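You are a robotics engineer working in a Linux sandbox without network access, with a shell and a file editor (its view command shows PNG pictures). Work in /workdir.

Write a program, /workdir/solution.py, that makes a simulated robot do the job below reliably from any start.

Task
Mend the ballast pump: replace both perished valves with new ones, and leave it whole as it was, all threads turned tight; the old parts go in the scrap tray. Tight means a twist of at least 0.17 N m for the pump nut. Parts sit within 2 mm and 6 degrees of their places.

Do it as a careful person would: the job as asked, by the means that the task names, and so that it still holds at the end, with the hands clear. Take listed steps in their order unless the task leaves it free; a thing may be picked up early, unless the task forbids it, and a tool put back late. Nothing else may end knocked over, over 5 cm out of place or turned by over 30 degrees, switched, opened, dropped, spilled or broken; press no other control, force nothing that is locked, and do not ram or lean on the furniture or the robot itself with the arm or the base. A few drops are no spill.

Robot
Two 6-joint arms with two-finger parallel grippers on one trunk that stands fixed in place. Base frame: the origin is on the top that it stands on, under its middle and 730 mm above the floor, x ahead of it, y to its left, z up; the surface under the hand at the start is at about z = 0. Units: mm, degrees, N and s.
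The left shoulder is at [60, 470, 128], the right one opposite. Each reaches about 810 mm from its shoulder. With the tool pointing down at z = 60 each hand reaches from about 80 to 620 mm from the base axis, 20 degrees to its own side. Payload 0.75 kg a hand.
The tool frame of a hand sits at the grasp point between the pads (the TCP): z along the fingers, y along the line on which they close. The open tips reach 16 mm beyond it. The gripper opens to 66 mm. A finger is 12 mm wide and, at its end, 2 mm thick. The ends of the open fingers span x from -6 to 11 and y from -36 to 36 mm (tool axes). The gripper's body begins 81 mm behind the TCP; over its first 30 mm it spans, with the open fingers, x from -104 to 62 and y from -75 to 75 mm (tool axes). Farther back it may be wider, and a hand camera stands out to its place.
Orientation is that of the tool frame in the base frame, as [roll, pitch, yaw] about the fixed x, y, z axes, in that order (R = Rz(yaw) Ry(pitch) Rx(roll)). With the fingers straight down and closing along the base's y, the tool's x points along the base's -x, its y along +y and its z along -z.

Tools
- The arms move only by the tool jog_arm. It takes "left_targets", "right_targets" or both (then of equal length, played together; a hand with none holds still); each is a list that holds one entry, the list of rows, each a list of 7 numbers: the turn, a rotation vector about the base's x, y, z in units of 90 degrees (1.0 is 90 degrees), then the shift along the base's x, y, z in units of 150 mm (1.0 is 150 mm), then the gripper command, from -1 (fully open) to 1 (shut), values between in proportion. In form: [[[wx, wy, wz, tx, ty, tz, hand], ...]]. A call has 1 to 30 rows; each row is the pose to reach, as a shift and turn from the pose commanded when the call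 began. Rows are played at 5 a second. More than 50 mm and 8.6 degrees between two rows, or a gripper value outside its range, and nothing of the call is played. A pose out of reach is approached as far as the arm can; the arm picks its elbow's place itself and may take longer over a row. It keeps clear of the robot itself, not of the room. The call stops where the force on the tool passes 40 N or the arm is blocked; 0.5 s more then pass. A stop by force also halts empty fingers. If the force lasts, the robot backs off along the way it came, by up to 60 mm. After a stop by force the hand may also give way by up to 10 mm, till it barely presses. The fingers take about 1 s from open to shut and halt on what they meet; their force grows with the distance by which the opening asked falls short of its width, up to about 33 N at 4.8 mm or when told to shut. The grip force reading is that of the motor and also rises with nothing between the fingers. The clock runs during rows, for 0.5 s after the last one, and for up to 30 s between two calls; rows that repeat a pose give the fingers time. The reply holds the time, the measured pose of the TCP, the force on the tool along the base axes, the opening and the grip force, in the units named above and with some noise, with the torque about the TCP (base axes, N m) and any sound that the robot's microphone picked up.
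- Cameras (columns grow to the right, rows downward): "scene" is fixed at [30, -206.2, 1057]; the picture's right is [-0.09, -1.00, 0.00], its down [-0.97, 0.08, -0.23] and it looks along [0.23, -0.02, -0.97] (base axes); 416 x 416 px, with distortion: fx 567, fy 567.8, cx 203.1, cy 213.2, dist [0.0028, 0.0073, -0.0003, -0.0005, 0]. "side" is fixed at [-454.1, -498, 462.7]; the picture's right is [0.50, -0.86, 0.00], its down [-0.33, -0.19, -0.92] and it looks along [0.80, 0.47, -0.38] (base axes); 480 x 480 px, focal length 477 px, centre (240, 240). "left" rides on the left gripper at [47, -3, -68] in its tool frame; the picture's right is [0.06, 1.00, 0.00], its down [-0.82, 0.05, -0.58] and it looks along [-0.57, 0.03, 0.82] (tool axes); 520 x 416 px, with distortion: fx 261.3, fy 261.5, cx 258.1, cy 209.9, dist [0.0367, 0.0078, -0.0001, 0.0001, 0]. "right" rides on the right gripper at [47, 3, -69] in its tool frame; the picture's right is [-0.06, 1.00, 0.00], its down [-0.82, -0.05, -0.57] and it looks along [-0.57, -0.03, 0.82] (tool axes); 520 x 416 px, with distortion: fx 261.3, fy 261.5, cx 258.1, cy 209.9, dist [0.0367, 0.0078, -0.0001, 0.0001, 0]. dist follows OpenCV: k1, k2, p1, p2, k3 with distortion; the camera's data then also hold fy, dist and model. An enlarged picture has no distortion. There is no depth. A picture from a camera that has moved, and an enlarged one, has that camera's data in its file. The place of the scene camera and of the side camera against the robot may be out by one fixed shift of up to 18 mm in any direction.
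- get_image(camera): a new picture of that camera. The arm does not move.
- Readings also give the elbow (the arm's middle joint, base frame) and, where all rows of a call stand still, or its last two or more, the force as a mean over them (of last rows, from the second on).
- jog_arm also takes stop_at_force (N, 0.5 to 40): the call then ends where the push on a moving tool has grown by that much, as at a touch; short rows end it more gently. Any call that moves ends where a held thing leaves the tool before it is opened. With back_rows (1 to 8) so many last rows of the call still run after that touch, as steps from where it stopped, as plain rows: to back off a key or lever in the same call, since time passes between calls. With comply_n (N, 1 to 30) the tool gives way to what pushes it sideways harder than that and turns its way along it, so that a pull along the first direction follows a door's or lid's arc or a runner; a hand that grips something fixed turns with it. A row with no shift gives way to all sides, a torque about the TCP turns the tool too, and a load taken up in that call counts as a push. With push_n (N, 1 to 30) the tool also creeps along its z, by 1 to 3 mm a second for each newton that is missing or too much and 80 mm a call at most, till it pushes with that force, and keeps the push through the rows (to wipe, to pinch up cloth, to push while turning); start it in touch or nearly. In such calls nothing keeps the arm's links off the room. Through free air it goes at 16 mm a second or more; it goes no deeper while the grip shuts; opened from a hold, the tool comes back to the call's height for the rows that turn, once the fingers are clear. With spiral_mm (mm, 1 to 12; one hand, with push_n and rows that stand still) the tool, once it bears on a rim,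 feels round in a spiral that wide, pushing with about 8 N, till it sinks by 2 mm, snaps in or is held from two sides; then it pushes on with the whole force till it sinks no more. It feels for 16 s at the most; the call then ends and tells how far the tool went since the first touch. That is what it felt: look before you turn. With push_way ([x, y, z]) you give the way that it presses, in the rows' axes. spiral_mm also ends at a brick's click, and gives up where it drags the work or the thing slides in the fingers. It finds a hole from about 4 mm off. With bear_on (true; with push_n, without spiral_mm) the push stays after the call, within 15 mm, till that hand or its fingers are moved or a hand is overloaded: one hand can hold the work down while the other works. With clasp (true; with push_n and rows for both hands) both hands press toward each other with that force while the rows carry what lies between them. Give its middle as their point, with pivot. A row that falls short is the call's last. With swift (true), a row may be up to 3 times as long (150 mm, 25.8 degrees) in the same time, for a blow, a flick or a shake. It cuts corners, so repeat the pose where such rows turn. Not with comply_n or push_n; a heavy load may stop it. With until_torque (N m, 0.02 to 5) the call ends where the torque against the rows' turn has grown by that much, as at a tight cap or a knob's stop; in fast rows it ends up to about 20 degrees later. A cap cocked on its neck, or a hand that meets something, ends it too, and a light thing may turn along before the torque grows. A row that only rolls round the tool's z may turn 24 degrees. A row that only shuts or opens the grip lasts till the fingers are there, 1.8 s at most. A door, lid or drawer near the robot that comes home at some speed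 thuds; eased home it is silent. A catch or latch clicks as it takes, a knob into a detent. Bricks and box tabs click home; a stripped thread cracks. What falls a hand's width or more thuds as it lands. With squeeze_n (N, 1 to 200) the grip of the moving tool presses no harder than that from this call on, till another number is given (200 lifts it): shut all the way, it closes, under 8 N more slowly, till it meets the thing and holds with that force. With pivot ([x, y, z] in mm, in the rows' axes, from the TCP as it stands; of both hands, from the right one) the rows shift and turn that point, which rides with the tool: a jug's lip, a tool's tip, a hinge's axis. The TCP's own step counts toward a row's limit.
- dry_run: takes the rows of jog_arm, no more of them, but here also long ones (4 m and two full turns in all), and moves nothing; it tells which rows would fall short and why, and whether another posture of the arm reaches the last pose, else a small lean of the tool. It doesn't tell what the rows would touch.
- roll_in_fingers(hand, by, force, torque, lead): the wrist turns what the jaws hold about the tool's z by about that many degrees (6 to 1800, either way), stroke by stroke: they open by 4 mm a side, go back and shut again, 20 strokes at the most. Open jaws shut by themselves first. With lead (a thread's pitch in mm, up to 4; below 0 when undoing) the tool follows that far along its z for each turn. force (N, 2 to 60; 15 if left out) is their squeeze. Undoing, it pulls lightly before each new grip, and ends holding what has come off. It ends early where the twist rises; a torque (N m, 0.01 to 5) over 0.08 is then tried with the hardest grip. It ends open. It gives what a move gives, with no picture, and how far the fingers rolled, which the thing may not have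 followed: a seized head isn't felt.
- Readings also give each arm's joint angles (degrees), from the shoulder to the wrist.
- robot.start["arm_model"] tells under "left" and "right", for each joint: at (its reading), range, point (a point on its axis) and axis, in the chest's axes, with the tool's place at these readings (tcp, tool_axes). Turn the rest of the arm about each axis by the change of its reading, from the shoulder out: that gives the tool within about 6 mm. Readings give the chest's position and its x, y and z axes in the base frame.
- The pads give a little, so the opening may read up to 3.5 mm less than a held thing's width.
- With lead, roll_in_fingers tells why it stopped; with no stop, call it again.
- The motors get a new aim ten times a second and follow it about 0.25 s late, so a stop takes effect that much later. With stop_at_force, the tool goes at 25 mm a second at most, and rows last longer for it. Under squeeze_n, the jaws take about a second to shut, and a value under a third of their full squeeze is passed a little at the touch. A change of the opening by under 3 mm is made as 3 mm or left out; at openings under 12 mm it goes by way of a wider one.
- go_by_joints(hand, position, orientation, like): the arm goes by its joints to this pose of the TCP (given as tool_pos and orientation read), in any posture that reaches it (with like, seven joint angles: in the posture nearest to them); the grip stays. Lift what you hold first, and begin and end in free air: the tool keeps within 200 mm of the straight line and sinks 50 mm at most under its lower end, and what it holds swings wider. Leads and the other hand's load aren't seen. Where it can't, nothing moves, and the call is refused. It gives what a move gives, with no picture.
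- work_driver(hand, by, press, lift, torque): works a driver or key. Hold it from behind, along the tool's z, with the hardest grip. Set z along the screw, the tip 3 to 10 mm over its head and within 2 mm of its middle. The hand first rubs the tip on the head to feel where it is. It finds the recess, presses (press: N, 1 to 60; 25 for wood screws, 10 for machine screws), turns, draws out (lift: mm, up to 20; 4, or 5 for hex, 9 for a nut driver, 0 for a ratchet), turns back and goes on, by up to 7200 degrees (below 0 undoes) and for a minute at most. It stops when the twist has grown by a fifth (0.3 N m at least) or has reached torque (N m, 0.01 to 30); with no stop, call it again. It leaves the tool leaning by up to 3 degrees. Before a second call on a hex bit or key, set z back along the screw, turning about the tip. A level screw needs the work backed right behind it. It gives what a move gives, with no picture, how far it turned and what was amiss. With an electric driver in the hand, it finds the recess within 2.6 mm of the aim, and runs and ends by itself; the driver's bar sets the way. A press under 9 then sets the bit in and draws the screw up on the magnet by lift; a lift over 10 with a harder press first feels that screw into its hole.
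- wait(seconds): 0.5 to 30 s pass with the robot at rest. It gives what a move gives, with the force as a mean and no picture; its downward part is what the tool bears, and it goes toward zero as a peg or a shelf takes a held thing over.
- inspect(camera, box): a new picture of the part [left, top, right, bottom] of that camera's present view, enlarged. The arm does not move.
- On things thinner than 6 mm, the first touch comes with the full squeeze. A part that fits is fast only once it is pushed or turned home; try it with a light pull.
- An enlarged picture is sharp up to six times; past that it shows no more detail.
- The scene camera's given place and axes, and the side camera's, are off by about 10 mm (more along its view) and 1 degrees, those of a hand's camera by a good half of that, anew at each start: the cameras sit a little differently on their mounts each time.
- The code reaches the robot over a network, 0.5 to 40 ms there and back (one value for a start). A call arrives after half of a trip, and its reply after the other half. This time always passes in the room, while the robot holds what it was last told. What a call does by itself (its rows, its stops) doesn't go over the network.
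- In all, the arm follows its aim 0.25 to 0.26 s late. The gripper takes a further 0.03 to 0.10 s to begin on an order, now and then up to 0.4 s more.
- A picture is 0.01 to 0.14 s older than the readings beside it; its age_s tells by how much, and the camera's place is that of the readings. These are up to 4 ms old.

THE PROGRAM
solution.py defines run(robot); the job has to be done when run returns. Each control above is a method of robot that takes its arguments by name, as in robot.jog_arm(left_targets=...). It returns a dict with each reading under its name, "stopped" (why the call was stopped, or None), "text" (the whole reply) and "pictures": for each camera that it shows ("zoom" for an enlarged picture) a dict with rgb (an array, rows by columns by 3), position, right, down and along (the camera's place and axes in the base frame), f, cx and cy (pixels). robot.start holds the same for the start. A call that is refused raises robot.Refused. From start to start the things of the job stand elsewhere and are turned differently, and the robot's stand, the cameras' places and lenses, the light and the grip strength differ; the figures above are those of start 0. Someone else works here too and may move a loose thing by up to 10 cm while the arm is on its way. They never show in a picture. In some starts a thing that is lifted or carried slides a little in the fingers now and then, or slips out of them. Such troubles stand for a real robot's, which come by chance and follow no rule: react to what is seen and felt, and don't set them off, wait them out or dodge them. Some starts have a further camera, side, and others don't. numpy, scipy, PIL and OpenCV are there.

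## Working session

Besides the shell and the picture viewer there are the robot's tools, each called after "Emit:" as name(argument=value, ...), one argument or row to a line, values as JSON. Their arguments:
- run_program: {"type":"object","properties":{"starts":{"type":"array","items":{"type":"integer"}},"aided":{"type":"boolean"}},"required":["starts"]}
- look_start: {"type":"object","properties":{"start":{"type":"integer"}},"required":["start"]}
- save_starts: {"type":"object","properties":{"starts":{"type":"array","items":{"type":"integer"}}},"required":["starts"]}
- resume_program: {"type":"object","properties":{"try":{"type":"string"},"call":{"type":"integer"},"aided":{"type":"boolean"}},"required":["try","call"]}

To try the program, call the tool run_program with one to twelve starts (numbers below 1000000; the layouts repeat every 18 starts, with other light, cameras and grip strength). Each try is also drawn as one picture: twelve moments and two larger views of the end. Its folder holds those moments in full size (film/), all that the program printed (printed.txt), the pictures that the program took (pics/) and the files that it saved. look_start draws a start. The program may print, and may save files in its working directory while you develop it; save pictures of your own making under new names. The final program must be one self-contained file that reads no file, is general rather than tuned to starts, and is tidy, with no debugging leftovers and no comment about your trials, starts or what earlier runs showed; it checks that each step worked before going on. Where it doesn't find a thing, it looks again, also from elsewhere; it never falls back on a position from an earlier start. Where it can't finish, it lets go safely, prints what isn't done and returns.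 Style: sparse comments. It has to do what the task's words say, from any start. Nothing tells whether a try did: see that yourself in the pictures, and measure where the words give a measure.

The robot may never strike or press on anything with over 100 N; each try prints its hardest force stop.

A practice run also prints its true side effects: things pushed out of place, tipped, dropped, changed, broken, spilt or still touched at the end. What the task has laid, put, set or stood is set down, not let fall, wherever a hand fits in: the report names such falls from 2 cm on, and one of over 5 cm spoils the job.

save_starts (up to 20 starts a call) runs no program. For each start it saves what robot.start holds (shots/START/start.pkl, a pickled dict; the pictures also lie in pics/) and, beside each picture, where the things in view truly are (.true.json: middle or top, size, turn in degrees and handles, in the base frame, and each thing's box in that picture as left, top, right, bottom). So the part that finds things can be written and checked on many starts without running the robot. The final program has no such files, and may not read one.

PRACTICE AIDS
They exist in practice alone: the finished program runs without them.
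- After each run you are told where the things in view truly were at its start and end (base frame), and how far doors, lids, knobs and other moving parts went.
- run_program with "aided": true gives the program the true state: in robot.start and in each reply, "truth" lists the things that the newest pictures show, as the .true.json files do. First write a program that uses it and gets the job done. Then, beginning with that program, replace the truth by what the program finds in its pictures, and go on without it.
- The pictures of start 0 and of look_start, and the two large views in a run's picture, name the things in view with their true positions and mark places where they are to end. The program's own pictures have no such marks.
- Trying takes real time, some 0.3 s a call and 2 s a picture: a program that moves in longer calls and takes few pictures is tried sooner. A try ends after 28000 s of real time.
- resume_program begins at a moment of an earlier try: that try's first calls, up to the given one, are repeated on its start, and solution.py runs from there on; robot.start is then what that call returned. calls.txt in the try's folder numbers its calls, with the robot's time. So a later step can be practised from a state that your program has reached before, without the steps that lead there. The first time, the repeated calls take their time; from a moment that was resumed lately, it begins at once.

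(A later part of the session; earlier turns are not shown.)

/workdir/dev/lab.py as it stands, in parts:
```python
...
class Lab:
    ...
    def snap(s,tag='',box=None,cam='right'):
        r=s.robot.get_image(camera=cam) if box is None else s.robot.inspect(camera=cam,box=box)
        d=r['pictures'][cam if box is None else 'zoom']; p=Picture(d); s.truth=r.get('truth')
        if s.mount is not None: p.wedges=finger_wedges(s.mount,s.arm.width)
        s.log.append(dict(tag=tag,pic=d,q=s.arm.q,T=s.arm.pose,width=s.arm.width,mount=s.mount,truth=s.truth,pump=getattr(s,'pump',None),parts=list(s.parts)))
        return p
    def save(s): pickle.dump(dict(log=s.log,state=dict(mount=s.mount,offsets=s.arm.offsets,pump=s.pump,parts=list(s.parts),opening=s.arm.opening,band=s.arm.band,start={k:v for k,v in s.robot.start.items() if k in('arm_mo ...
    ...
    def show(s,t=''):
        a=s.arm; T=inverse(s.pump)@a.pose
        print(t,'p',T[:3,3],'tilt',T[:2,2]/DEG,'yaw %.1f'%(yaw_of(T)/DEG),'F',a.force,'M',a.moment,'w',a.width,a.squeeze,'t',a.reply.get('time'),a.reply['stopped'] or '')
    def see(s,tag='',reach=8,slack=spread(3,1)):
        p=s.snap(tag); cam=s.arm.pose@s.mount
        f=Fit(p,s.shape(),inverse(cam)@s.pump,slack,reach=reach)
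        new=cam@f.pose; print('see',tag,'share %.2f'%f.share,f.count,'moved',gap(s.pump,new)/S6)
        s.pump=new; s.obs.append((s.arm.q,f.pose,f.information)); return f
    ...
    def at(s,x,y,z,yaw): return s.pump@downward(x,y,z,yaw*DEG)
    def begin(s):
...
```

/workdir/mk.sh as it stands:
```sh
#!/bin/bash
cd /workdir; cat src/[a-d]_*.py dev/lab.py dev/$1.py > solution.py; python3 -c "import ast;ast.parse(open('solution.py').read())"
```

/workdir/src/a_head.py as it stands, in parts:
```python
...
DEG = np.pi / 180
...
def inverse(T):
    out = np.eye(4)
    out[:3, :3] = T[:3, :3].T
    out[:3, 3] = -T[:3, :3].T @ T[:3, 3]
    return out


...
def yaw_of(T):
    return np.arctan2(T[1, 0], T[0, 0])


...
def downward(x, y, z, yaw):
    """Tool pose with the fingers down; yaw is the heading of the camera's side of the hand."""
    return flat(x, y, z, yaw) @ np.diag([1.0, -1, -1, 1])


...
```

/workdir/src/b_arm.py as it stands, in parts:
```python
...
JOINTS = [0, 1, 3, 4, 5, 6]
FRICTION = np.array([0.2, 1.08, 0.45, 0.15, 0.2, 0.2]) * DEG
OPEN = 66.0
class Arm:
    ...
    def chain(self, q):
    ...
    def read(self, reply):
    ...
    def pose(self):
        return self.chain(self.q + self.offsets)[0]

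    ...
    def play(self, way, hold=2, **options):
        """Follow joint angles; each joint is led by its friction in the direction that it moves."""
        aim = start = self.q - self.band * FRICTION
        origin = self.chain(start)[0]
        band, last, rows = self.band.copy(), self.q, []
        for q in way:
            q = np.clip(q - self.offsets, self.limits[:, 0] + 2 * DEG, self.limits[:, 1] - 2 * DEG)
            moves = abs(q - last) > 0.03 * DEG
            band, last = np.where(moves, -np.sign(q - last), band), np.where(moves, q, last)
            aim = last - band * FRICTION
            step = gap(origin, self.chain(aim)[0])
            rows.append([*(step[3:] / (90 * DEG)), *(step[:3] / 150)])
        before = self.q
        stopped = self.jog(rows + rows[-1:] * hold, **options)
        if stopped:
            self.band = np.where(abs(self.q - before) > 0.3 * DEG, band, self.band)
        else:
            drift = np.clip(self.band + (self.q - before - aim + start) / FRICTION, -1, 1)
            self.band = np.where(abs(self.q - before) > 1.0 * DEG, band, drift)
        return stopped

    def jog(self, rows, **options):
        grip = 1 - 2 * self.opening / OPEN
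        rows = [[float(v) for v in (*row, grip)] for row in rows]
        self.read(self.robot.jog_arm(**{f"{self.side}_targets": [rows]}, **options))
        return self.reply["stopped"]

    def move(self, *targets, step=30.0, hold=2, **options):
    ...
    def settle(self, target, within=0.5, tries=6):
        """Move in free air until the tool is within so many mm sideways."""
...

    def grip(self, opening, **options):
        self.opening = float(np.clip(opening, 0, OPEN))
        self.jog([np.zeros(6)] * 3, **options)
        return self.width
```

```bash
cd /workdir; python3 - <<'EOF'
s=open('src/b_arm.py').read()
s=s.replace("FRICTION = np.array([0.2, 1.08, 0.45, 0.15, 0.2, 0.2]) * DEG","FRICTION = np.array([0.15, 0.85, 0.3, 0.1, 0.15, 0.1]) * DEG\nSAG = np.array([0, 0.55, 0.65, 0, -0.1, 0]) * DEG")
s=s.replace("aim = start = self.q - self.band * FRICTION","aim = start = self.q - SAG - self.band * FRICTION").replace("aim = last - band * FRICTION","aim = last - SAG - band * FRICTION")
s=s.replace('''    def grip(self''','''    def roll(self, angle, rise=0.0, step=22 * DEG, **options):
        """Turn about the tool's own z while it rises."""
        axis = self.chain(self.q - SAG - self.band * FRICTION)[0][:3, 2]
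        n = int(np.ceil(abs(angle) / step))
        rows = [np.r_[axis * angle / (90 * DEG), -axis * rise / 150] * (k + 1) / n for k in range(n)]
        return self.jog(rows + rows[-1:], **options)

    def grip(self''')
open('src/b_arm.py','w').write(s)
EOF
cat >> dev/lab.py <<'EOF'
    def tz(s,name):
        r=s.arm.reply.get('truth') or s.truth
        return [(t['centre'],t['yaw'],t['tilt']) for t in r if t['name']==name]
    def here(s,x,y,z):
        return s.pump@downward(x,y,z,yaw_of(inverse(s.pump)@s.arm.pose))
    def unscrew(s,y,key):
        a=s.arm; a.opening=36
        a.move(s.at(0,y,140,-120)); a.settle(s.at(0,y,130,-120),1); s.see('over'); s.parts.pop(key)
        a.roll(160*DEG-a.q[5]); z=108.5
        for k in range(16):
            a.settle(s.here(0,y,z+(12 if k==0 else 0)),.7,3)
            if k==0: a.move(s.here(0,y,z),step=4)
            s.show('ready'); a.grip(0); q=a.q[5]
            a.roll(-160*DEG-a.q[5],.9); s.show('rolled %.0f'%((a.q[5]-q)/DEG)); z+=.88; print(s.tz('pump nut'))
            if k>=8:
                z0=a.pose[2,3]; a.move(s.here(0,y,z+8),step=4); s.show('pull')
                if a.pose[2,3]-z0>5: break
                a.move(s.here(0,y,z),step=4)
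            a.grip(34); a.roll(160*DEG-a.q[5])
        a.move(s.here(0,y,150)); s.see('off')
    def park(s,x,y,z,yaw,w):
        a=s.arm; a.move(downward(x,y,160,yaw*DEG)); a.move(downward(x,y,z+20,yaw*DEG)); a.settle(downward(x,y,z+12,yaw*DEG),1); s.snap('held')
        for dz in (4,0,-3): a.move(downward(x,y,z+dz,yaw*DEG),step=4); print('park z',a.pose[2,3],z+dz,a.force)
        a.grip(w); a.move(downward(x,y,z+40,yaw*DEG),step=10); s.snap('parked'); a.move(downward(x,y,160,yaw*DEG))
    def lift(s,key,z,w):
        a=s.arm; a.opening=w; a.move(s.at(0,3.3,160,-90)); s.see('over'); s.zooms()
        a.settle(s.at(0,3.3,z+30,-90),.7); s.see('near'); a.move(s.at(0,3.3,z+8,-90),step=6); a.settle(s.at(0,3.3,z,-90),.6,3); s.show('at'); s.see('at')
        a.grip(0); s.show('grip'); s.see('grip'); s.parts.pop(key)
        for zz in np.arange(z+8,145,10): a.move(s.at(0,3.3,zz,-90),step=4); s.show('up')
        s.snap('up')
    def zooms(s):
        s.snap('zoom',box=[130,0,390,208])
EOF
cat > dev/e5.py <<'EOF'
def run(robot):
    s=Lab(robot); a=s.arm
    try:
        s.begin()
        s.unscrew(-45,'n0'); s.park(130,-290,18.5,-150,40)
        s.unscrew(45,'n1'); s.park(80,-270,18.5,-150,40)
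        s.lift('bar',98.5,36); s.park(130,-60,17.5,-90,36)
        s.lift('head',80,58); s.park(140,-190,21,-90,58)
        s.lift('plate',64,58); s.park(60,-170,19,-90,58)
        for x,y,z,yaw in ((0,0,150,-90),(0,0,150,180),(0,0,110,180),(-30,0,130,180),(20,0,130,180),(0,-30,150,-90),(0,0,150,135)):
            a.move(s.at(x,y,z,yaw)); s.see('bare'); s.zooms()
        s.snap('side',cam='side'); s.snap('scene',cam='scene')
    finally: s.save()
EOF
./mk.sh e5
```

```text
(no output)
```

Emit:
run_program(
  starts=[1],
  aided=true,
)

```text
start 1: the program ran to its end; ended at 418 s after 284 calls; force stops 36, the hardest at 66 N; side effects: pump head is still touched; picture: runs/008_start1/film.png
truly, at the start (base frame, mm): new valve middle [330.0, -65.0, 12.0], turned 74.0 degrees; new valve middle [228.0, -6.0, 12.0], turned 23.0 degrees; valve plate middle [220.0, -100.0, 52.0], turned -90.0 degrees; pump head middle [211.0, -100.0, 70.0], turned -90.0 degrees; clamp bar middle [220.0, -100.0, 86.0], turned -90.0 degrees; pump nut middle [220.0, -55.0, 96.0], turned -90.0 degrees; pump nut middle [220.0, -145.0, 96.0], turned -90.0 degrees; scrap tray top [234.0, -320.0, 4.0], turned 149.0 degrees; leaflet middle [539.0, 320.0, 133.0], turned -90.0 degrees; large gear middle [240.0, 446.0, 38.0], turned -90.0 degrees; leaflet middle [552.0, -261.0, 133.0], turned -93.0 degrees; large gear middle [240.0, 524.0, 38.0], turned -90.0 degrees; gear holder middle [240.0, 485.0, 10.0], turned -90.0 degrees; bar rest middle [360.0, 310.0, 7.0], turned -90.0 degrees; bearing bar middle [360.0, 290.0, 17.0], turned -90.0 degrees; scrap tray middle [234.0, -320.0, 11.0], turned -31.0 degrees
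truly, at the end (base frame, mm): new valve middle [330.0, -65.0, 12.0], turned 74.0 degrees; new valve middle [228.0, -6.0, 12.0], turned 23.0 degrees; valve plate middle [219.0, -100.0, 52.0], turned -90.0 degrees; pump head middle [211.0, -100.0, 74.0], turned -91.0 degrees; clamp bar middle [220.0, -100.0, 90.0], turned -90.0 degrees; pump nut middle [220.0, -55.0, 99.0], turned 84.0 degrees; pump nut middle [137.0, -290.0, 7.0], turned 69.0 degrees; scrap tray middle [234.0, -320.0, 11.0], turned -31.0 degrees; gearbox nut middle [207.0, 95.0, 7.0], turned -90.0 degrees; drive joint middle [275.0, 95.0, 15.0], turned -90.0 degrees; gearbox nut middle [145.0, 95.0, 7.0], turned -90.0 degrees; drive joint middle [330.0, 95.0, 15.0], turned -90.0 degrees; leaflet middle [539.0, 320.0, 133.0], turned -90.0 degrees; large gear middle [240.0, 446.0, 38.0], turned -90.0 degrees; large gear middle [240.0, 524.0, 38.0], turned -90.0 degrees; gear holder middle [240.0, 485.0, 10.0], turned -90.0 degrees
1 -0.09]
up p [-0.51  2.42 66.8 ] tilt [-0.25 -0.72] yaw -89.8 F [-0.1  0.8 -9.4] M [ 0.03  0.01 -0.03] w 41.5 32.0 t 382.9 
up p [-0.49  2.23 67.9 ] tilt [-0.17 -0.94] yaw -90.0 F [  2.3   5.8 -31.6] M [ 0.28 -0.15  0.08] w 41.5 32.0 t 384.6 
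up p [-0.69  2.39 67.97] tilt [-0.21 -0.96] yaw -90.0 F [ 2.   3.6 -5.9] M [-0.13  0.13  0.01] w 41.5 32.6 t 385.6 stopped in row 3 (right hand): the force on the tool passed its limit at 44 N (the readings are from after the stop); the commanded pose is now the measured one
up p [-0.59  2.68 68.93] tilt [-0.46 -1.42] yaw -90.0 F [ 1.1  3.2 -5.9] M [ 0.01  0.12 -0.06] w 41.5 32.5 t 387.6 stopped in row 8 (right hand): the force on the tool passed its limit at 50 N (the readings are from after the stop); the commanded pose is now the measured one
up p [-0.59  2.7  69.23] tilt [-0.65 -1.82] yaw -90.0 F [ 1.7  2.3 -6.3] M [ 0.01  0.23 -0.02] w 41.5 33.0 t 389.5 stopped in row 7 (right hand): the force on the tool passed its limit at 50 N (the readings are from after the stop); the commanded pose is now the measured one
up p [-0.52  2.72 69.49] tilt [-0.9 -2.3] yaw -89.8 F [ 2.2  3.3 -7. ] M [ 0.05  0.26 -0.01] w 41.5 32.3 t 391.4 stopped in row 8 (right hand): the force on the tool passed its limit at 52 N (the readings are from after the stop); the commanded pose is now the measured one
up p [-0.52  2.68 69.52] tilt [-0.95 -2.43] yaw -89.7 F [ 0.9  2.8 -6.4] M [0.01 0.23 0.  ] w 41.5 32.6 t 393.3 stopped in row 7 (right hand): the force on the tool passed its limit at 48 N (the readings are from after the stop); the commanded pose is now the measured one
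up p [-0.53  2.55 69.43] tilt [-1.08 -2.7 ] yaw -89.7 F [ 2.2  2.2 -4.7] M [-0.02  0.19 -0.02] w 41.5 32.5 t 395.2 stopped in row 7 (right hand): the force on the tool passed its limit at 49 N (the readings are from after the stop); the commanded pose is now the measured one
park z 65.26842618534198 23 [ 3.1 -0.6 -4.2]
park z 65.07133012261636 19 [ 4.3  2.  -3.5]
park z 64.81534951727946 16 [ 4.4  3.4 -3.5]
see bare share 0.46 91 moved [-0.76 -0.13  0.35  0.09 -0.23  0.03]
see bare share 0.61 142 moved [-0.34 -0.11 -0.31 -0.02 -0.46  0.02]
see bare share 0.40 72 moved [ 0.73  0.17 -0.14 -0.28  0.28 -0.17]
see bare share 0.34 60 moved [-0.47 -0.37  0.73  0.2   0.54  0.28]
see bare share 0.40 72 moved [ 0.15  0.5  -0.43 -0.05 -0.23 -0.03]
see bare share 0.34 58 moved [ 0.1  -0.13 -0.26 -0.02 -0.57 -0.19]
see bare share 0.37 61 moved [-0.11  0.02 -0.02 -0.05  0.07  0.02]
```

```bash
cd /workdir; sed -n '10,100p' runs/008_start1/printed.txt | sed 's/(the readings.*//; s/(\[220.0, -55.0, 96.0\], -90.0, 0)//; s/stopped in row//; s/the force on the tool passed//' | cut -c1-170
```

```text
see over share 0.92 205 moved [-1.83 -0.77  0.24  0.07 -0.01  0.19]
ready p [ -0.71 -44.97 107.08] tilt [0.01 0.03] yaw 83.3 F [-0.8  0.   3.4] M [-0.15  0.09 -0.01] w 35.5 0.1 t 26.7 
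rolled -319 p [ -0.2  -45.12 107.51] tilt [-0.27 -0.07] yaw 42.1 F [-1.7 -1.7  5.1] M [-0.03 -0.03 -0.07] w 23.3 32.8 t 32.0 
[, ([220.0, -145.0, 97.0], -131.0, 0)]
ready p [  0.31 -45.36 109.31] tilt [ 0.21 -0.13] yaw 82.9 F [-1.  -2.4 -0.2] M [ 0.14 -0.06  0.  ] w 34.3 0.0 t 39.2 
rolled -319 p [ -0.6  -45.16 109.91] tilt [-0.04 -0.81] yaw 42.6 F [-1.8  2.1  7.9] M [-0.2  -0.07 -0.03] w 23.1 33.6 t 44.5 
[, ([220.0, -145.0, 98.0], -171.0, 0)]
ready p [  0.22 -45.65 109.12] tilt [-0.    0.11] yaw 83.0 F [-1.6 -4.6 -0.7] M [ 0.17 -0.07  0.03] w 34.2 0.1 t 52.9 
rolled -319 p [ -1.02 -45.54 109.82] tilt [-0.21 -0.88] yaw 42.6 F [-2.4 -2.8  6.7] M [ 0.05  0.08 -0.06] w 23.1 33.3 t 57.9 
[, ([220.0, -145.0, 99.0], 148.0, 0)]
ready p [ -0.17 -44.23 111.35] tilt [0.07 0.18] yaw 82.9 F [ 1.5  3.5 -1.4] M [-0.07  0.07 -0.06] w 34.2 0.0 t 66.3 
rolled -319 p [  0.44 -44.62 112.36] tilt [0.09 0.11] yaw 42.4 F [ 0.   2.8 -1.8] M [ 0.07  0.08 -0.05] w 23.0 32.7 t 71.3 
[, ([220.0, -145.0, 100.0], 107.0, 0)]
ready p [ -0.19 -44.96 111.19] tilt [-0.09 -0.18] yaw 83.2 F [ 0.6  1.  -2.6] M [-0.06  0.07  0.01] w 33.8 0.1 t 79.7 
rolled -319 p [  0.02 -45.03 112.36] tilt [ 0.06 -0.15] yaw 42.7 F [-0.6  2.5 -0.3] M [-0.19 -0.12 -0.01] w 23.1 32.9 t 84.7 
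[, ([220.0, -145.0, 101.0], 67.0, 0)]
ready p [ -0.58 -45.01 112.3 ] tilt [-0.19 -0.11] yaw 83.3 F [ 0.8  1.  -2.7] M [-0.09 -0.03  0.03] w 34.2 0.0 t 92.0 
rolled -319 p [ -0.27 -45.16 113.28] tilt [-0.24  0.08] yaw 42.2 F [ 1.4  2.9 -0.1] M [-0.27 -0.12 -0.02] w 22.8 32.6 t 97.1 
[, ([220.0, -145.0, 102.0], 26.0, 0)]
ready p [  0.15 -44.56 114.25] tilt [0.06 0.22] yaw 82.7 F [2.1 3.3 0. ] M [-0.15  0.1   0.  ] w 33.8 0.1 t 102.1 
rolled -320 p [ -0.09 -44.76 115.94] tilt [-0.02  0.78] yaw 42.5 F [ 1.4 -0.5  0.2] M [ 0.04  0.02 -0.04] w 23.0 33.2 t 107.2 
[, ([220.0, -145.0, 104.0], -15.0, 1)]
ready p [ -0.11 -45.38 113.6 ] tilt [-0.17 -0.26] yaw 82.9 F [ 2.6  3.2 -0.8] M [-0.03  0.    0.01] w 34.0 0.0 t 114.4 
rolled -319 p [  0.11 -44.87 115.06] tilt [ 0.06 -0.21] yaw 42.2 F [ 1.2  5.5 -0.7] M [-0.16  0.02 -0.02] w 23.3 33.5 t 119.5 
[, ([220.0, -145.0, 104.0], -55.0, 1)]
ready p [ -0.67 -45.05 115.79] tilt [ 0.04 -0.18] yaw 83.2 F [ 2.1  3.1 -1.9] M [ 0.17 -0.05  0.01] w 34.3 0.0 t 125.6 
rolled -320 p [ -0.47 -45.71 116.77] tilt [ 0.16 -0.22] yaw 43.0 F [ 2.2  2.5 -0.8] M [ 0.16 -0.11  0.  ] w 23.3 32.7 t 130.8 
[, ([220.0, -145.0, 103.0], -95.0, 0)]
pull p [ -0.75 -45.06 123.06] tilt [-0.05 -0.39] yaw 43.1 F [ 0.4  0.9 -4.7] M [ 0.13 -0.15  0.  ] w 23.3 33.3 t 132.2 
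see off share 0.86 50 moved [-0.99 -0.03 -0.48 -0.34  0.96  0.12]
park z 21.45606523801277 22.5 [-0.1  0.9  4.1]
park z 20.31317543447841 18.5 [ 0.1 -5.1 22.3]
park z 18.03832300798902 15.5 [-0.4 -7.5 25.1]
see over share 0.88 90 moved [ 2.66  0.83 -0.11  0.52 -0.92 -0.21]
ready p [  0.64  44.62 103.35] tilt [ 0.02 -0.45] yaw 87.9 F [1.  1.7 2.3] M [-0.15  0.13  0.01] w 36.4 0.0 t 163.1 
rolled -110 p [-19.01  40.28 103.1 ] tilt [-2.77 -2.15] yaw -161.7 F [-1.9 -4.2 -0.6] M [ 0.19 -0.05 -0.01] w 0.0 23.0 t 166.5  7 (right hand):  its limit at 44 N 
[([220.0, -55.0, 96.0], -92.0, 0), ([137.0, -290.0, 7.0], 69.0, 0)]
ready p [  6.33  45.16 110.37] tilt [0.25 0.32] yaw 89.8 F [-17.5  10.7  -2. ] M [ 0.29  0.26 -0.16] w 36.6 9.5 t 174.0 
rolled -263 p [ 41.43  28.17 121.98] tilt [-2.33 -3.42] yaw -11.6 F [-0.4 -2.  -0.8] M [ 0.09 -0.06 -0.01] w 0.0 24.1 t 179.2  13 (right hand): the held thing left the to
[([220.0, -55.0, 97.0], 139.0, 0), ([137.0, -290.0, 7.0], 69.0, 0)]
ready p [ 30.68  34.79 112.26] tilt [ 1.52 -0.05] yaw 78.9 F [-0.6 -4.3 -2.6] M [ 0.13 -0.15 -0.02] w 33.7 0.0 t 187.8  4 (right hand):  its limit at 40 N 
rolled -325 p [ 28.87  36.87 110.53] tilt [ 1.82 -0.74] yaw 44.9 F [1.7 4.6 1.6] M [-0.15  0.03 -0.01] w 0.0 26.1 t 193.2 
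[([220.0, -55.0, 97.0], 155.0, 0), ([137.0, -290.0, 7.0], 69.0, 0)]
ready p [ 30.25  33.53 113.95] tilt [ 1.41 -0.33] yaw 82.1 F [ 1.  -1.9 -0.3] M [-0.03  0.02 -0.03] w 33.7 0.0 t 202.1  3 (right hand):  its limit at 40 N 
rolled -322 p [ 28.47  33.9  113.68] tilt [ 0.92 -0.21] yaw 44.3 F [-2.4 -5.9 -2.1] M [ 0.14 -0.01 -0.01] w 0.0 24.5 t 207.4 
[([220.0, -55.0, 97.0], -151.0, 0), ([137.0, -290.0, 7.0], 69.0, 0)]
ready p [ 30.53  35.23 112.85] tilt [ 1.59 -0.16] yaw 81.4 F [ 0.8 -0.9 -1.7] M [ 0.12 -0.03 -0.06] w 33.7 0.0 t 216.4  4 (right hand): the arm was blocked (hand on somet
rolled -323 p [ 27.78  34.93 111.08] tilt [ 1.09 -0.23] yaw 44.7 F [-2.2 -3.1 -2.6] M [ 0.12 -0.04  0.02] w 0.0 25.9 t 221.6 
[([220.0, -55.0, 98.0], -26.0, 0), ([137.0, -290.0, 7.0], 69.0, 0)]
ready p [ 30.98  33.8  112.17] tilt [ 1.48 -0.57] yaw 82.1 F [3.1 2.1 4.6] M [-0.08  0.23 -0.05] w 33.7 0.0 t 230.8  4 (right hand):  its limit at 40 N 
rolled -323 p [ 28.75  33.75 110.63] tilt [ 0.86 -0.47] yaw 44.8 F [-1.7 -3.5 -2. ] M [ 0.11 -0.07 -0.01] w 0.0 24.7 t 236.1 
[([220.0, -55.0, 98.0], 99.0, 0), ([137.0, -290.0, 7.0], 69.0, 0)]
ready p [ 30.79  33.91 113.12] tilt [ 1.86 -0.54] yaw 81.3 F [-2.5 -3.9 -1.6] M [ 0.03 -0.1   0.01] w 32.1 0.0 t 245.1  4 (right hand):  its limit at 40 N 
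rolled -323 p [ 28.32  34.57 112.65] tilt [ 1.53 -0.47] yaw 44.8 F [-1.4 -3.8 -2.3] M [ 0.14 -0.01  0.01] w 0.0 24.1 t 250.3 
[([220.0, -55.0, 98.0], -157.0, 0), ([137.0, -290.0, 7.0], 69.0, 0)]
ready p [ 30.62  34.56 113.84] tilt [ 1.55 -0.33] yaw 81.3 F [ 0.5 -1.3  1.4] M [-0.07  0.16 -0.02] w 33.7 0.0 t 259.3  4 (right hand):  its limit at 40 N 
rolled -323 p [ 27.91  35.35 112.76] tilt [ 1.11 -0.17] yaw 44.8 F [-1.1 -2.5 -2. ] M [ 0.09 -0.08  0.02] w 0.0 24.6 t 264.6 
[([220.0, -55.0, 99.0], -38.0, 0), ([137.0, -290.0, 7.0], 69.0, 0)]
ready p [ 30.67  33.87 114.  ] tilt [ 1.2  -0.32] yaw 81.2 F [-1.2 -5.9 -1.4] M [ 0.18 -0.13 -0.03] w 33.8 0.0 t 273.6  4 (right hand): the arm was blocked (hand on somet
rolled -323 p [ 28.09  34.58 113.21] tilt [ 0.89 -0.24] yaw 44.7 F [-2.  -3.9 -1.9] M [ 0.1 -0.1  0. ] w 0.0 25.9 t 278.8 
[([220.0, -55.0, 99.0], 84.0, 0), ([137.0, -290.0, 7.0], 69.0, 0)]
pull p [  2.98  45.96 120.68] tilt [ 0.03 -0.33] yaw 44.8 F [-1.2 -1.9 -4. ] M [ 0.13 -0.14  0.04] w 0.0 25.5 t 281.3 
see off share 0.83 98 moved [-0.79  0.21 -0.16  0.03 -0.02  0.06]
park z 20.158852847060274 22.5 [ 0.8 -0.5  3.9]
park z 17.496857359688306 18.5 [ 0.1 -0.3  2.6]
park z 14.81792479897976 15.5 [-1.6 -0.2 11.5]
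see over share 1.00 113 moved [ 0.37 -0.41 -0.08  0.27  0.09  0.41]
see near share 1.00 81 moved [-0.48 -0.2   0.3  -0.3   0.15  0.03]
at p [-0.44  3.09 97.12] tilt [ 0.09 -0.23] yaw -90.4 F [1.  1.6 2.3] M [-0.15  0.11 -0.03] w 35.7 0.0 t 310.1 
see at share 1.00 13 moved [-0.39 -0.01  0.36  0.14 -0.13 -0.37]
grip p [-0.24  3.35 96.44] tilt [-0.21 -0.38] yaw -89.5 F [-0.7  1.2  4.7] M [-0.29  0.03 -0.01] w 18.9 32.9 t 311.6 
see grip share 1.00 10 moved [-0.06 -0.   -0.03  0.03  0.01 -0.06]
up p [ 0.11  3.54 99.6 ] tilt [-0.07 -0.72] yaw -90.0 F [  1.2   2.2 -10.1] M [ 0.08 -0.05 -0.03] w 18.9 32.9 t 313.2 
up p [  0.21   4.47 106.35] tilt [-0.2 -0.9] yaw -90.1 F [  5.2  11.  -20.1] M [ 0.2  -0.08  0.07] w 18.9 32.7 t 315.1 
up p [  0.16   1.94 141.89] tilt [0.53 1.14] yaw -90.3 F [-0.5 -0.2 -1.5] M [ 0.09 -0.02  0.01] w 0.0 25.3 t 317.8  8 (right hand): the held thing left the tool; the comm
up p [ -1.06   2.1  127.29] tilt [-0.44 -1.22] yaw -90.0 F [-2.8 -6.8 -1.6] M [ 0.16 -0.09  0.03] w 0.0 25.5 t 319.1 
park z 29.676975824469253 21.5 [ 3.5  2.  19.3]
park z 29.125688557096424 17.5 [ 0.5 -4.1 35.2]
park z 29.0162475847699 14.5 [ 0.1 -0.4  1.1]
see over share 0.97 117 moved [ 0.9   0.21 -0.08 -0.29  0.09  0.24]
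see near share 1.00 44 moved [-0.71 -0.31 -0.15  0.08 -0.03  0.1 ]
at p [ 0.23  3.45 79.38] tilt [-0.03 -0.09] yaw -90.1 F [-0.2  0.4  3.5] M [-0.11  0.1  -0.04] w 58.0 0.0 t 344.3 
see at share 1.00 14 moved [-0.26 -0.23 -0.33  0.1  -0.02 -0.13]
grip p [ 0.12  3.69 78.32] tilt [-0.15 -0.33] yaw -89.9 F [-0.5  1.2  7. ] M [ 0.07  0.12 -0.03] w 41.1 32.7 t 345.7 
see grip share 1.00 8 moved [ 0.04  0.    0.02  0.04 -0.   -0.06]
up p [ 0.17  3.19 80.18] tilt [-0.16 -0.67] yaw -90.0 F [  1.7   6.5 -11.4] M [-0.03 -0.17  0.  ] w 41.1 32.3 t 347.2 
up p [-0.15  3.26 82.93] tilt [-0.5  -1.04] yaw -89.7 F [ 1.4  1.1 -2.9] M [ 0.03  0.11 -0.07] w 41.1 32.8 t 348.7  5 (right hand):  its limit at 43 N 
up p [-0.13  3.25 83.15] tilt [-0.47 -1.28] yaw -89.9 F [ 0.8  0.2 -6. ] M [ 0.09  0.01 -0.02] w 41.1 32.3 t 351.0  9 (right hand):  its limit at 43 N 
up p [-0.19  2.31 85.68] tilt [-0.77 -2.04] yaw -89.8 F [1.7 1.  0.1] M [-0.1   0.01  0.01] w 41.3 33.0 t 353.0  8 (right hand):  its limit at 43 N 
up p [-0.03  1.93 86.73] tilt [-1.02 -2.33] yaw -89.7 F [ 1.3  0.7 -3.5] M [-0.06  0.1   0.02] w 41.3 33.0 t 355.1  8 (right hand):  its limit at 43 N 
up p [-0.13  1.22 88.53] tilt [-1.24 -2.84] yaw -89.7 F [ 1.1  0.3 -2.1] M [-0.04  0.08  0.04] w 41.3 32.8 t 357.3  9 (right hand):  its limit at 43 N 
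```

```bash
cd /workdir && ls -la . src dev runs && cat mk.sh && cat src/a_head.py src/b_arm.py
```

```text
.:
total 72
drwxr-xr-x  8 agent agent  4096 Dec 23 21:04 .
drwxr-xr-x 22 root  root   4096 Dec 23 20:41 ..
drwxr-xr-x  2 agent agent  4096 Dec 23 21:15 dev
-rwxr-xr-x  1 agent agent   142 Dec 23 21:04 mk.sh
-rw-r--r--  1 agent agent   674 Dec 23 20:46 mont.py
drwxr-xr-x  2 agent agent  4096 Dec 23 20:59 pics
drwxr-xr-x 18 agent agent  4096 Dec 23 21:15 runs
drwxr-xr-x 20 agent agent  4096 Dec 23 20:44 shots
-rw-r--r--  1 agent agent 31695 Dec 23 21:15 solution.py
drwxr-xr-x  2 agent agent  4096 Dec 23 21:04 src
drwxr-xr-x  3 agent agent  4096 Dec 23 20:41 start0

dev:
total 184
drwxr-xr-x 2 agent agent   4096 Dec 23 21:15 .
drwxr-xr-x 8 agent agent   4096 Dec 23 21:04 ..
-rw-r--r-- 1 agent agent   1348 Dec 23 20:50 an1.py
-rw-r--r-- 1 agent agent    968 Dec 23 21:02 an2.py
-rw-r--r-- 1 agent agent    489 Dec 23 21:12 an3.py
-rw-r--r-- 1 agent agent    301 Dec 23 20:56 common.py
-rw-r--r-- 1 agent agent    682 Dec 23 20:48 e1.py
-rw-r--r-- 1 agent agent    953 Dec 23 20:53 e2.py
-rw-r--r-- 1 agent agent    829 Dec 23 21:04 e3.py
-rw-r--r-- 1 agent agent   1094 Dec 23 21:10 e4.py
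-rw-r--r-- 1 agent agent    636 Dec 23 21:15 e5.py
-rw-r--r-- 1 agent agent   2276 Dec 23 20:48 exp_base.py
-rw-r--r-- 1 agent agent   3452 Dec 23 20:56 fing.py
-rw-r--r-- 1 agent agent   1476 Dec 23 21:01 kin.py
-rw-r--r-- 1 agent agent   5418 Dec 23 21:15 lab.py
-rw-r--r-- 1 agent agent   5334 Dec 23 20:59 pumpdim.py
-rw-r--r-- 1 agent agent    538 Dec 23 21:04 t_mount.py
-rw-r--r-- 1 agent agent 109763 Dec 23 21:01 views.pkl

runs:
total 72
drwxr-xr-x 18 agent agent 4096 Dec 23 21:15 .
drwxr-xr-x  8 agent agent 4096 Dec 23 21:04 ..
drwxr-xr-x  3 agent agent 4096 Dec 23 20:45 002_start17
drwxr-xr-x  4 agent agent 4096 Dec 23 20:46 003_start0
drwxr-xr-x  4 agent agent 4096 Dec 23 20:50 004_start0
drwxr-xr-x  4 agent agent 4096 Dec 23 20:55 005_start0
drwxr-xr-x  4 agent agent 4096 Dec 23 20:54 005_start1
drwxr-xr-x  4 agent agent 4096 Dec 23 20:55 005_start12
drwxr-xr-x  4 agent agent 4096 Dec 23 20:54 005_start14
drwxr-xr-x  4 agent agent 4096 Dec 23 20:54 005_start15
drwxr-xr-x  4 agent agent 4096 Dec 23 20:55 005_start2
drwxr-xr-x  4 agent agent 4096 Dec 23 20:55 005_start3
drwxr-xr-x  4 agent agent 4096 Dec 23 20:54 005_start7
drwxr-xr-x  4 agent agent 4096 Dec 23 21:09 006_start1
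drwxr-xr-x  4 agent agent 4096 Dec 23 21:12 007_start1
drwxr-xr-x  4 agent agent 4096 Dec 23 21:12 007_start12
drwxr-xr-x  4 agent agent 4096 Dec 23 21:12 007_start3
drwxr-xr-x  4 agent agent 4096 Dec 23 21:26 008_start1

src:
total 40
drwxr-xr-x 2 agent agent  4096 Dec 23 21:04 .
drwxr-xr-x 8 agent agent  4096 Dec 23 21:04 ..
-rw-r--r-- 1 agent agent  2045 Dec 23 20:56 a_head.py
-rw-r--r-- 1 agent agent  6777 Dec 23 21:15 b_arm.py
-rw-r--r-- 1 agent agent 12180 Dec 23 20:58 c_sight.py
-rw-r--r-- 1 agent agent  4639 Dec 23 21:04 d_shapes.py
#!/bin/bash
cd /workdir; cat src/[a-d]_*.py dev/lab.py dev/$1.py > solution.py; python3 -c "import ast;ast.parse(open('solution.py').read())"
"""Mend the ballast pump with the right arm.

The hand camera is fitted to shape models of the fingers, the pump and its parts; every
grip and every placing is aimed by these fits and checked afterwards.
Units: mm, N and, unless a name says degrees, radians. Poses are 4 x 4 matrices.
"""
import cv2
import numpy as np
from scipy.spatial.transform import Rotation

DEG = np.pi / 180


class Trouble(Exception):
    """A step did not work."""


# ---------------------------------------------------------------- geometry

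def unit(v):
    return v / np.maximum(np.linalg.norm(v, axis=-1, keepdims=True), 1e-12)


def pose(shift=(0, 0, 0), turn=(0, 0, 0)):
    T = np.eye(4)
    T[:3, :3] = cv2.Rodrigues(np.array(turn, float))[0]
    T[:3, 3] = shift
    return T


def flat(x, y, z=0.0, yaw=0.0):
    return pose((x, y, z), (0, 0, yaw))


def inverse(T):
    out = np.eye(4)
    out[:3, :3] = T[:3, :3].T
    out[:3, 3] = -T[:3, :3].T @ T[:3, 3]
    return out


def carry(T, points):
    return np.asarray(points, float) @ T[:3, :3].T + T[:3, 3]


def turn_of(R):
    return Rotation.from_matrix(R[:3, :3]).as_rotvec()


def six(T):
    return np.r_[T[:3, 3], turn_of(T)]


def gap(A, B):
    """Shift and turn from pose A to pose B, in the axes that both are given in."""
    return np.r_[B[:3, 3] - A[:3, 3], turn_of(B[:3, :3] @ A[:3, :3].T)]


def nudged(T, step):
    out = pose(T[:3, 3] + step[:3], step[3:])
    out[:3, :3] = out[:3, :3] @ T[:3, :3]
    return out


def shifted(T, x=0.0, y=0.0, z=0.0):
    return pose((x, y, z)) @ T


def yaw_of(T):
    return np.arctan2(T[1, 0], T[0, 0])


def tilt_of(T):
    return np.arccos(np.clip(abs(T[2, 2]), 0, 1))


def wrap(angle, period=2 * np.pi):
    return (angle + period / 2) % period - period / 2


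def downward(x, y, z, yaw):
    """Tool pose with the fingers down; yaw is the heading of the camera's side of the hand."""
    return flat(x, y, z, yaw) @ np.diag([1.0, -1, -1, 1])


def spread(mm, degrees):
    return np.r_[np.broadcast_to(mm, 3), np.broadcast_to(degrees, 3) * DEG]


# ---------------------------------------------------------------- the arm

JOINTS = [0, 1, 3, 4, 5, 6]
FRICTION = np.array([0.15, 0.85, 0.3, 0.1, 0.15, 0.1]) * DEG
SAG = np.array([0, 0.55, 0.65, 0, -0.1, 0]) * DEG
OPEN = 66.0


class Arm:
    """One arm, moved along straight lines with the joints' friction allowed for."""

    def __init__(self, robot, side):
        self.robot, self.side = robot, side
        model = robot.start["arm_model"][side]
        axes = np.array(robot.start["chest axes"], float).T
        chest = pose(robot.start["chest position"], turn_of(axes))
        self.points = carry(chest, np.array(model["point"])[JOINTS])
        self.axes = unit(np.array(model["axis"], float)[JOINTS]) @ chest[:3, :3].T
        self.rest = np.array(model["at"], float)[JOINTS] * DEG
        self.limits = np.array(model["range"], float)[JOINTS] * DEG
        self.tool = chest @ pose(model["tcp"], turn_of(np.array(model["tool_axes"], float).T))
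        self.offsets = np.zeros(6)
        self.band = np.zeros(6)
        self.opening = OPEN
        self.read(robot.start)

    def chain(self, q):
        T, columns = np.eye(4), []
        for point, axis, angle in zip(self.points, self.axes, q - self.rest):
            columns.append((carry(T, point), T[:3, :3] @ axis))
            link = pose(turn=axis * angle)
            link[:3, 3] = point - link[:3, :3] @ point
            T = T @ link
        T = T @ self.tool
        points, axes = map(np.array, zip(*columns))
        return T, np.c_[np.cross(axes, T[:3, 3] - points), axes].T

    def solve(self, T, q):
        for _ in range(30):
            now, slope = self.chain(q)
            step = np.linalg.lstsq(slope, gap(now, T), rcond=None)[0]
            q = q + step * min(1, 0.4 / max(abs(step).max(), 1e-9))
            if abs(step).max() < 1e-5:
                return q
        raise Trouble("a pose is out of reach")

    def read(self, reply):
        def value(name):
            return np.array(reply[f"{self.side}_{name}"], float)

        q = value("joint angles")[JOINTS] * DEG
        told = pose(value("tool_pos"), Rotation.from_euler("xyz", value("orientation"), degrees=True).as_rotvec())
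        now, slope = self.chain(q)
        weight = 1 / spread(0.08, 0.05)
        rows = np.vstack([slope * weight[:, None], np.eye(6) / (0.05 * DEG)])
        self.q = q + np.linalg.lstsq(rows, np.r_[gap(now, told) * weight, np.zeros(6)], rcond=None)[0]
        self.force, self.moment = value("wrist_force"), value("moment")
        self.width, self.squeeze = float(value("width")), float(value("gripper_force"))
        self.reply = reply

    @property
    def pose(self):
        return self.chain(self.q + self.offsets)[0]

    def line(self, target, step, start=None):
        """Joint angles along the straight way to target; the wrist rolls the way that its range allows."""
        q = self.q + self.offsets if start is None else start
        start = self.chain(q)[0]
        heading = [np.arctan2(*(T[:2, 3] - self.points[0, :2])[::-1]) for T in (start, target)]
        swing = wrap(heading[1] - heading[0])
        sense = np.sign(self.chain(q)[1][5, 5])
        roll = wrap(q[5] + sense * (yaw_of(target) - yaw_of(start) - swing)) - q[5]
        spin = sense * roll + swing
        rest = gap(nudged(start, np.r_[0, 0, 0, 0, 0, spin]), target)
        n = int(max(1, np.ceil(np.linalg.norm(rest[:3]) / step),
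                    np.ceil((abs(spin) + np.linalg.norm(rest[3:])) / (7 * DEG))))
        way = []
        for share in np.arange(1, n + 1) / n:
            q = self.solve(nudged(nudged(start, np.r_[0, 0, 0, 0, 0, spin * share]), rest * share), q)
            way.append(q)
        return way

    def reaches(self, target, margin=6 * DEG):
        try:
            q = self.line(target, 80)[-1] - self.offsets
        except Trouble:
            return False
        return bool(((q > self.limits[:, 0] + margin) & (q < self.limits[:, 1] - margin)).all())

    def play(self, way, hold=2, **options):
        """Follow joint angles; each joint is led by its friction in the direction that it moves."""
        aim = start = self.q - SAG - self.band * FRICTION
        origin = self.chain(start)[0]
        band, last, rows = self.band.copy(), self.q, []
        for q in way:
            q = np.clip(q - self.offsets, self.limits[:, 0] + 2 * DEG, self.limits[:, 1] - 2 * DEG)
            moves = abs(q - last) > 0.03 * DEG
            band, last = np.where(moves, -np.sign(q - last), band), np.where(moves, q, last)
            aim = last - SAG - band * FRICTION
            step = gap(origin, self.chain(aim)[0])
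            rows.append([*(step[3:] / (90 * DEG)), *(step[:3] / 150)])
        before = self.q
        stopped = self.jog(rows + rows[-1:] * hold, **options)
        if stopped:
            self.band = np.where(abs(self.q - before) > 0.3 * DEG, band, self.band)
        else:
            drift = np.clip(self.band + (self.q - before - aim + start) / FRICTION, -1, 1)
            self.band = np.where(abs(self.q - before) > 1.0 * DEG, band, drift)
        return stopped

    def jog(self, rows, **options):
        grip = 1 - 2 * self.opening / OPEN
        rows = [[float(v) for v in (*row, grip)] for row in rows]
        self.read(self.robot.jog_arm(**{f"{self.side}_targets": [rows]}, **options))
        return self.reply["stopped"]

    def move(self, *targets, step=30.0, hold=2, **options):
        way = []
        for target in targets:
            way += self.line(target, step, way[-1] if way else None)
        while way:
            part, way = way[:26], way[26:]
            stopped = self.play(part, 0 if way else hold, **options)
            if stopped:
                return stopped
        return None

    def settle(self, target, within=0.5, tries=6):
        """Move in free air until the tool is within so many mm sideways."""
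        for _ in range(tries):
            miss = gap(self.pose, target)
            if (np.hypot(*miss[:2]) < within and abs(miss[2]) < 2.5 * within
                    and np.linalg.norm(miss[3:]) < max(within, 0.5) * DEG):
                return True
            if self.move(target):
                return False
        return False

    def roll(self, angle, rise=0.0, step=22 * DEG, **options):
        """Turn about the tool's own z while it rises."""
        axis = self.chain(self.q - SAG - self.band * FRICTION)[0][:3, 2]
        n = int(np.ceil(abs(angle) / step))
        rows = [np.r_[axis * angle / (90 * DEG), -axis * rise / 150] * (k + 1) / n for k in range(n)]
        return self.jog(rows + rows[-1:], **options)

    def grip(self, opening, **options):
        self.opening = float(np.clip(opening, 0, OPEN))
        self.jog([np.zeros(6)] * 3, **options)
        return self.width
```

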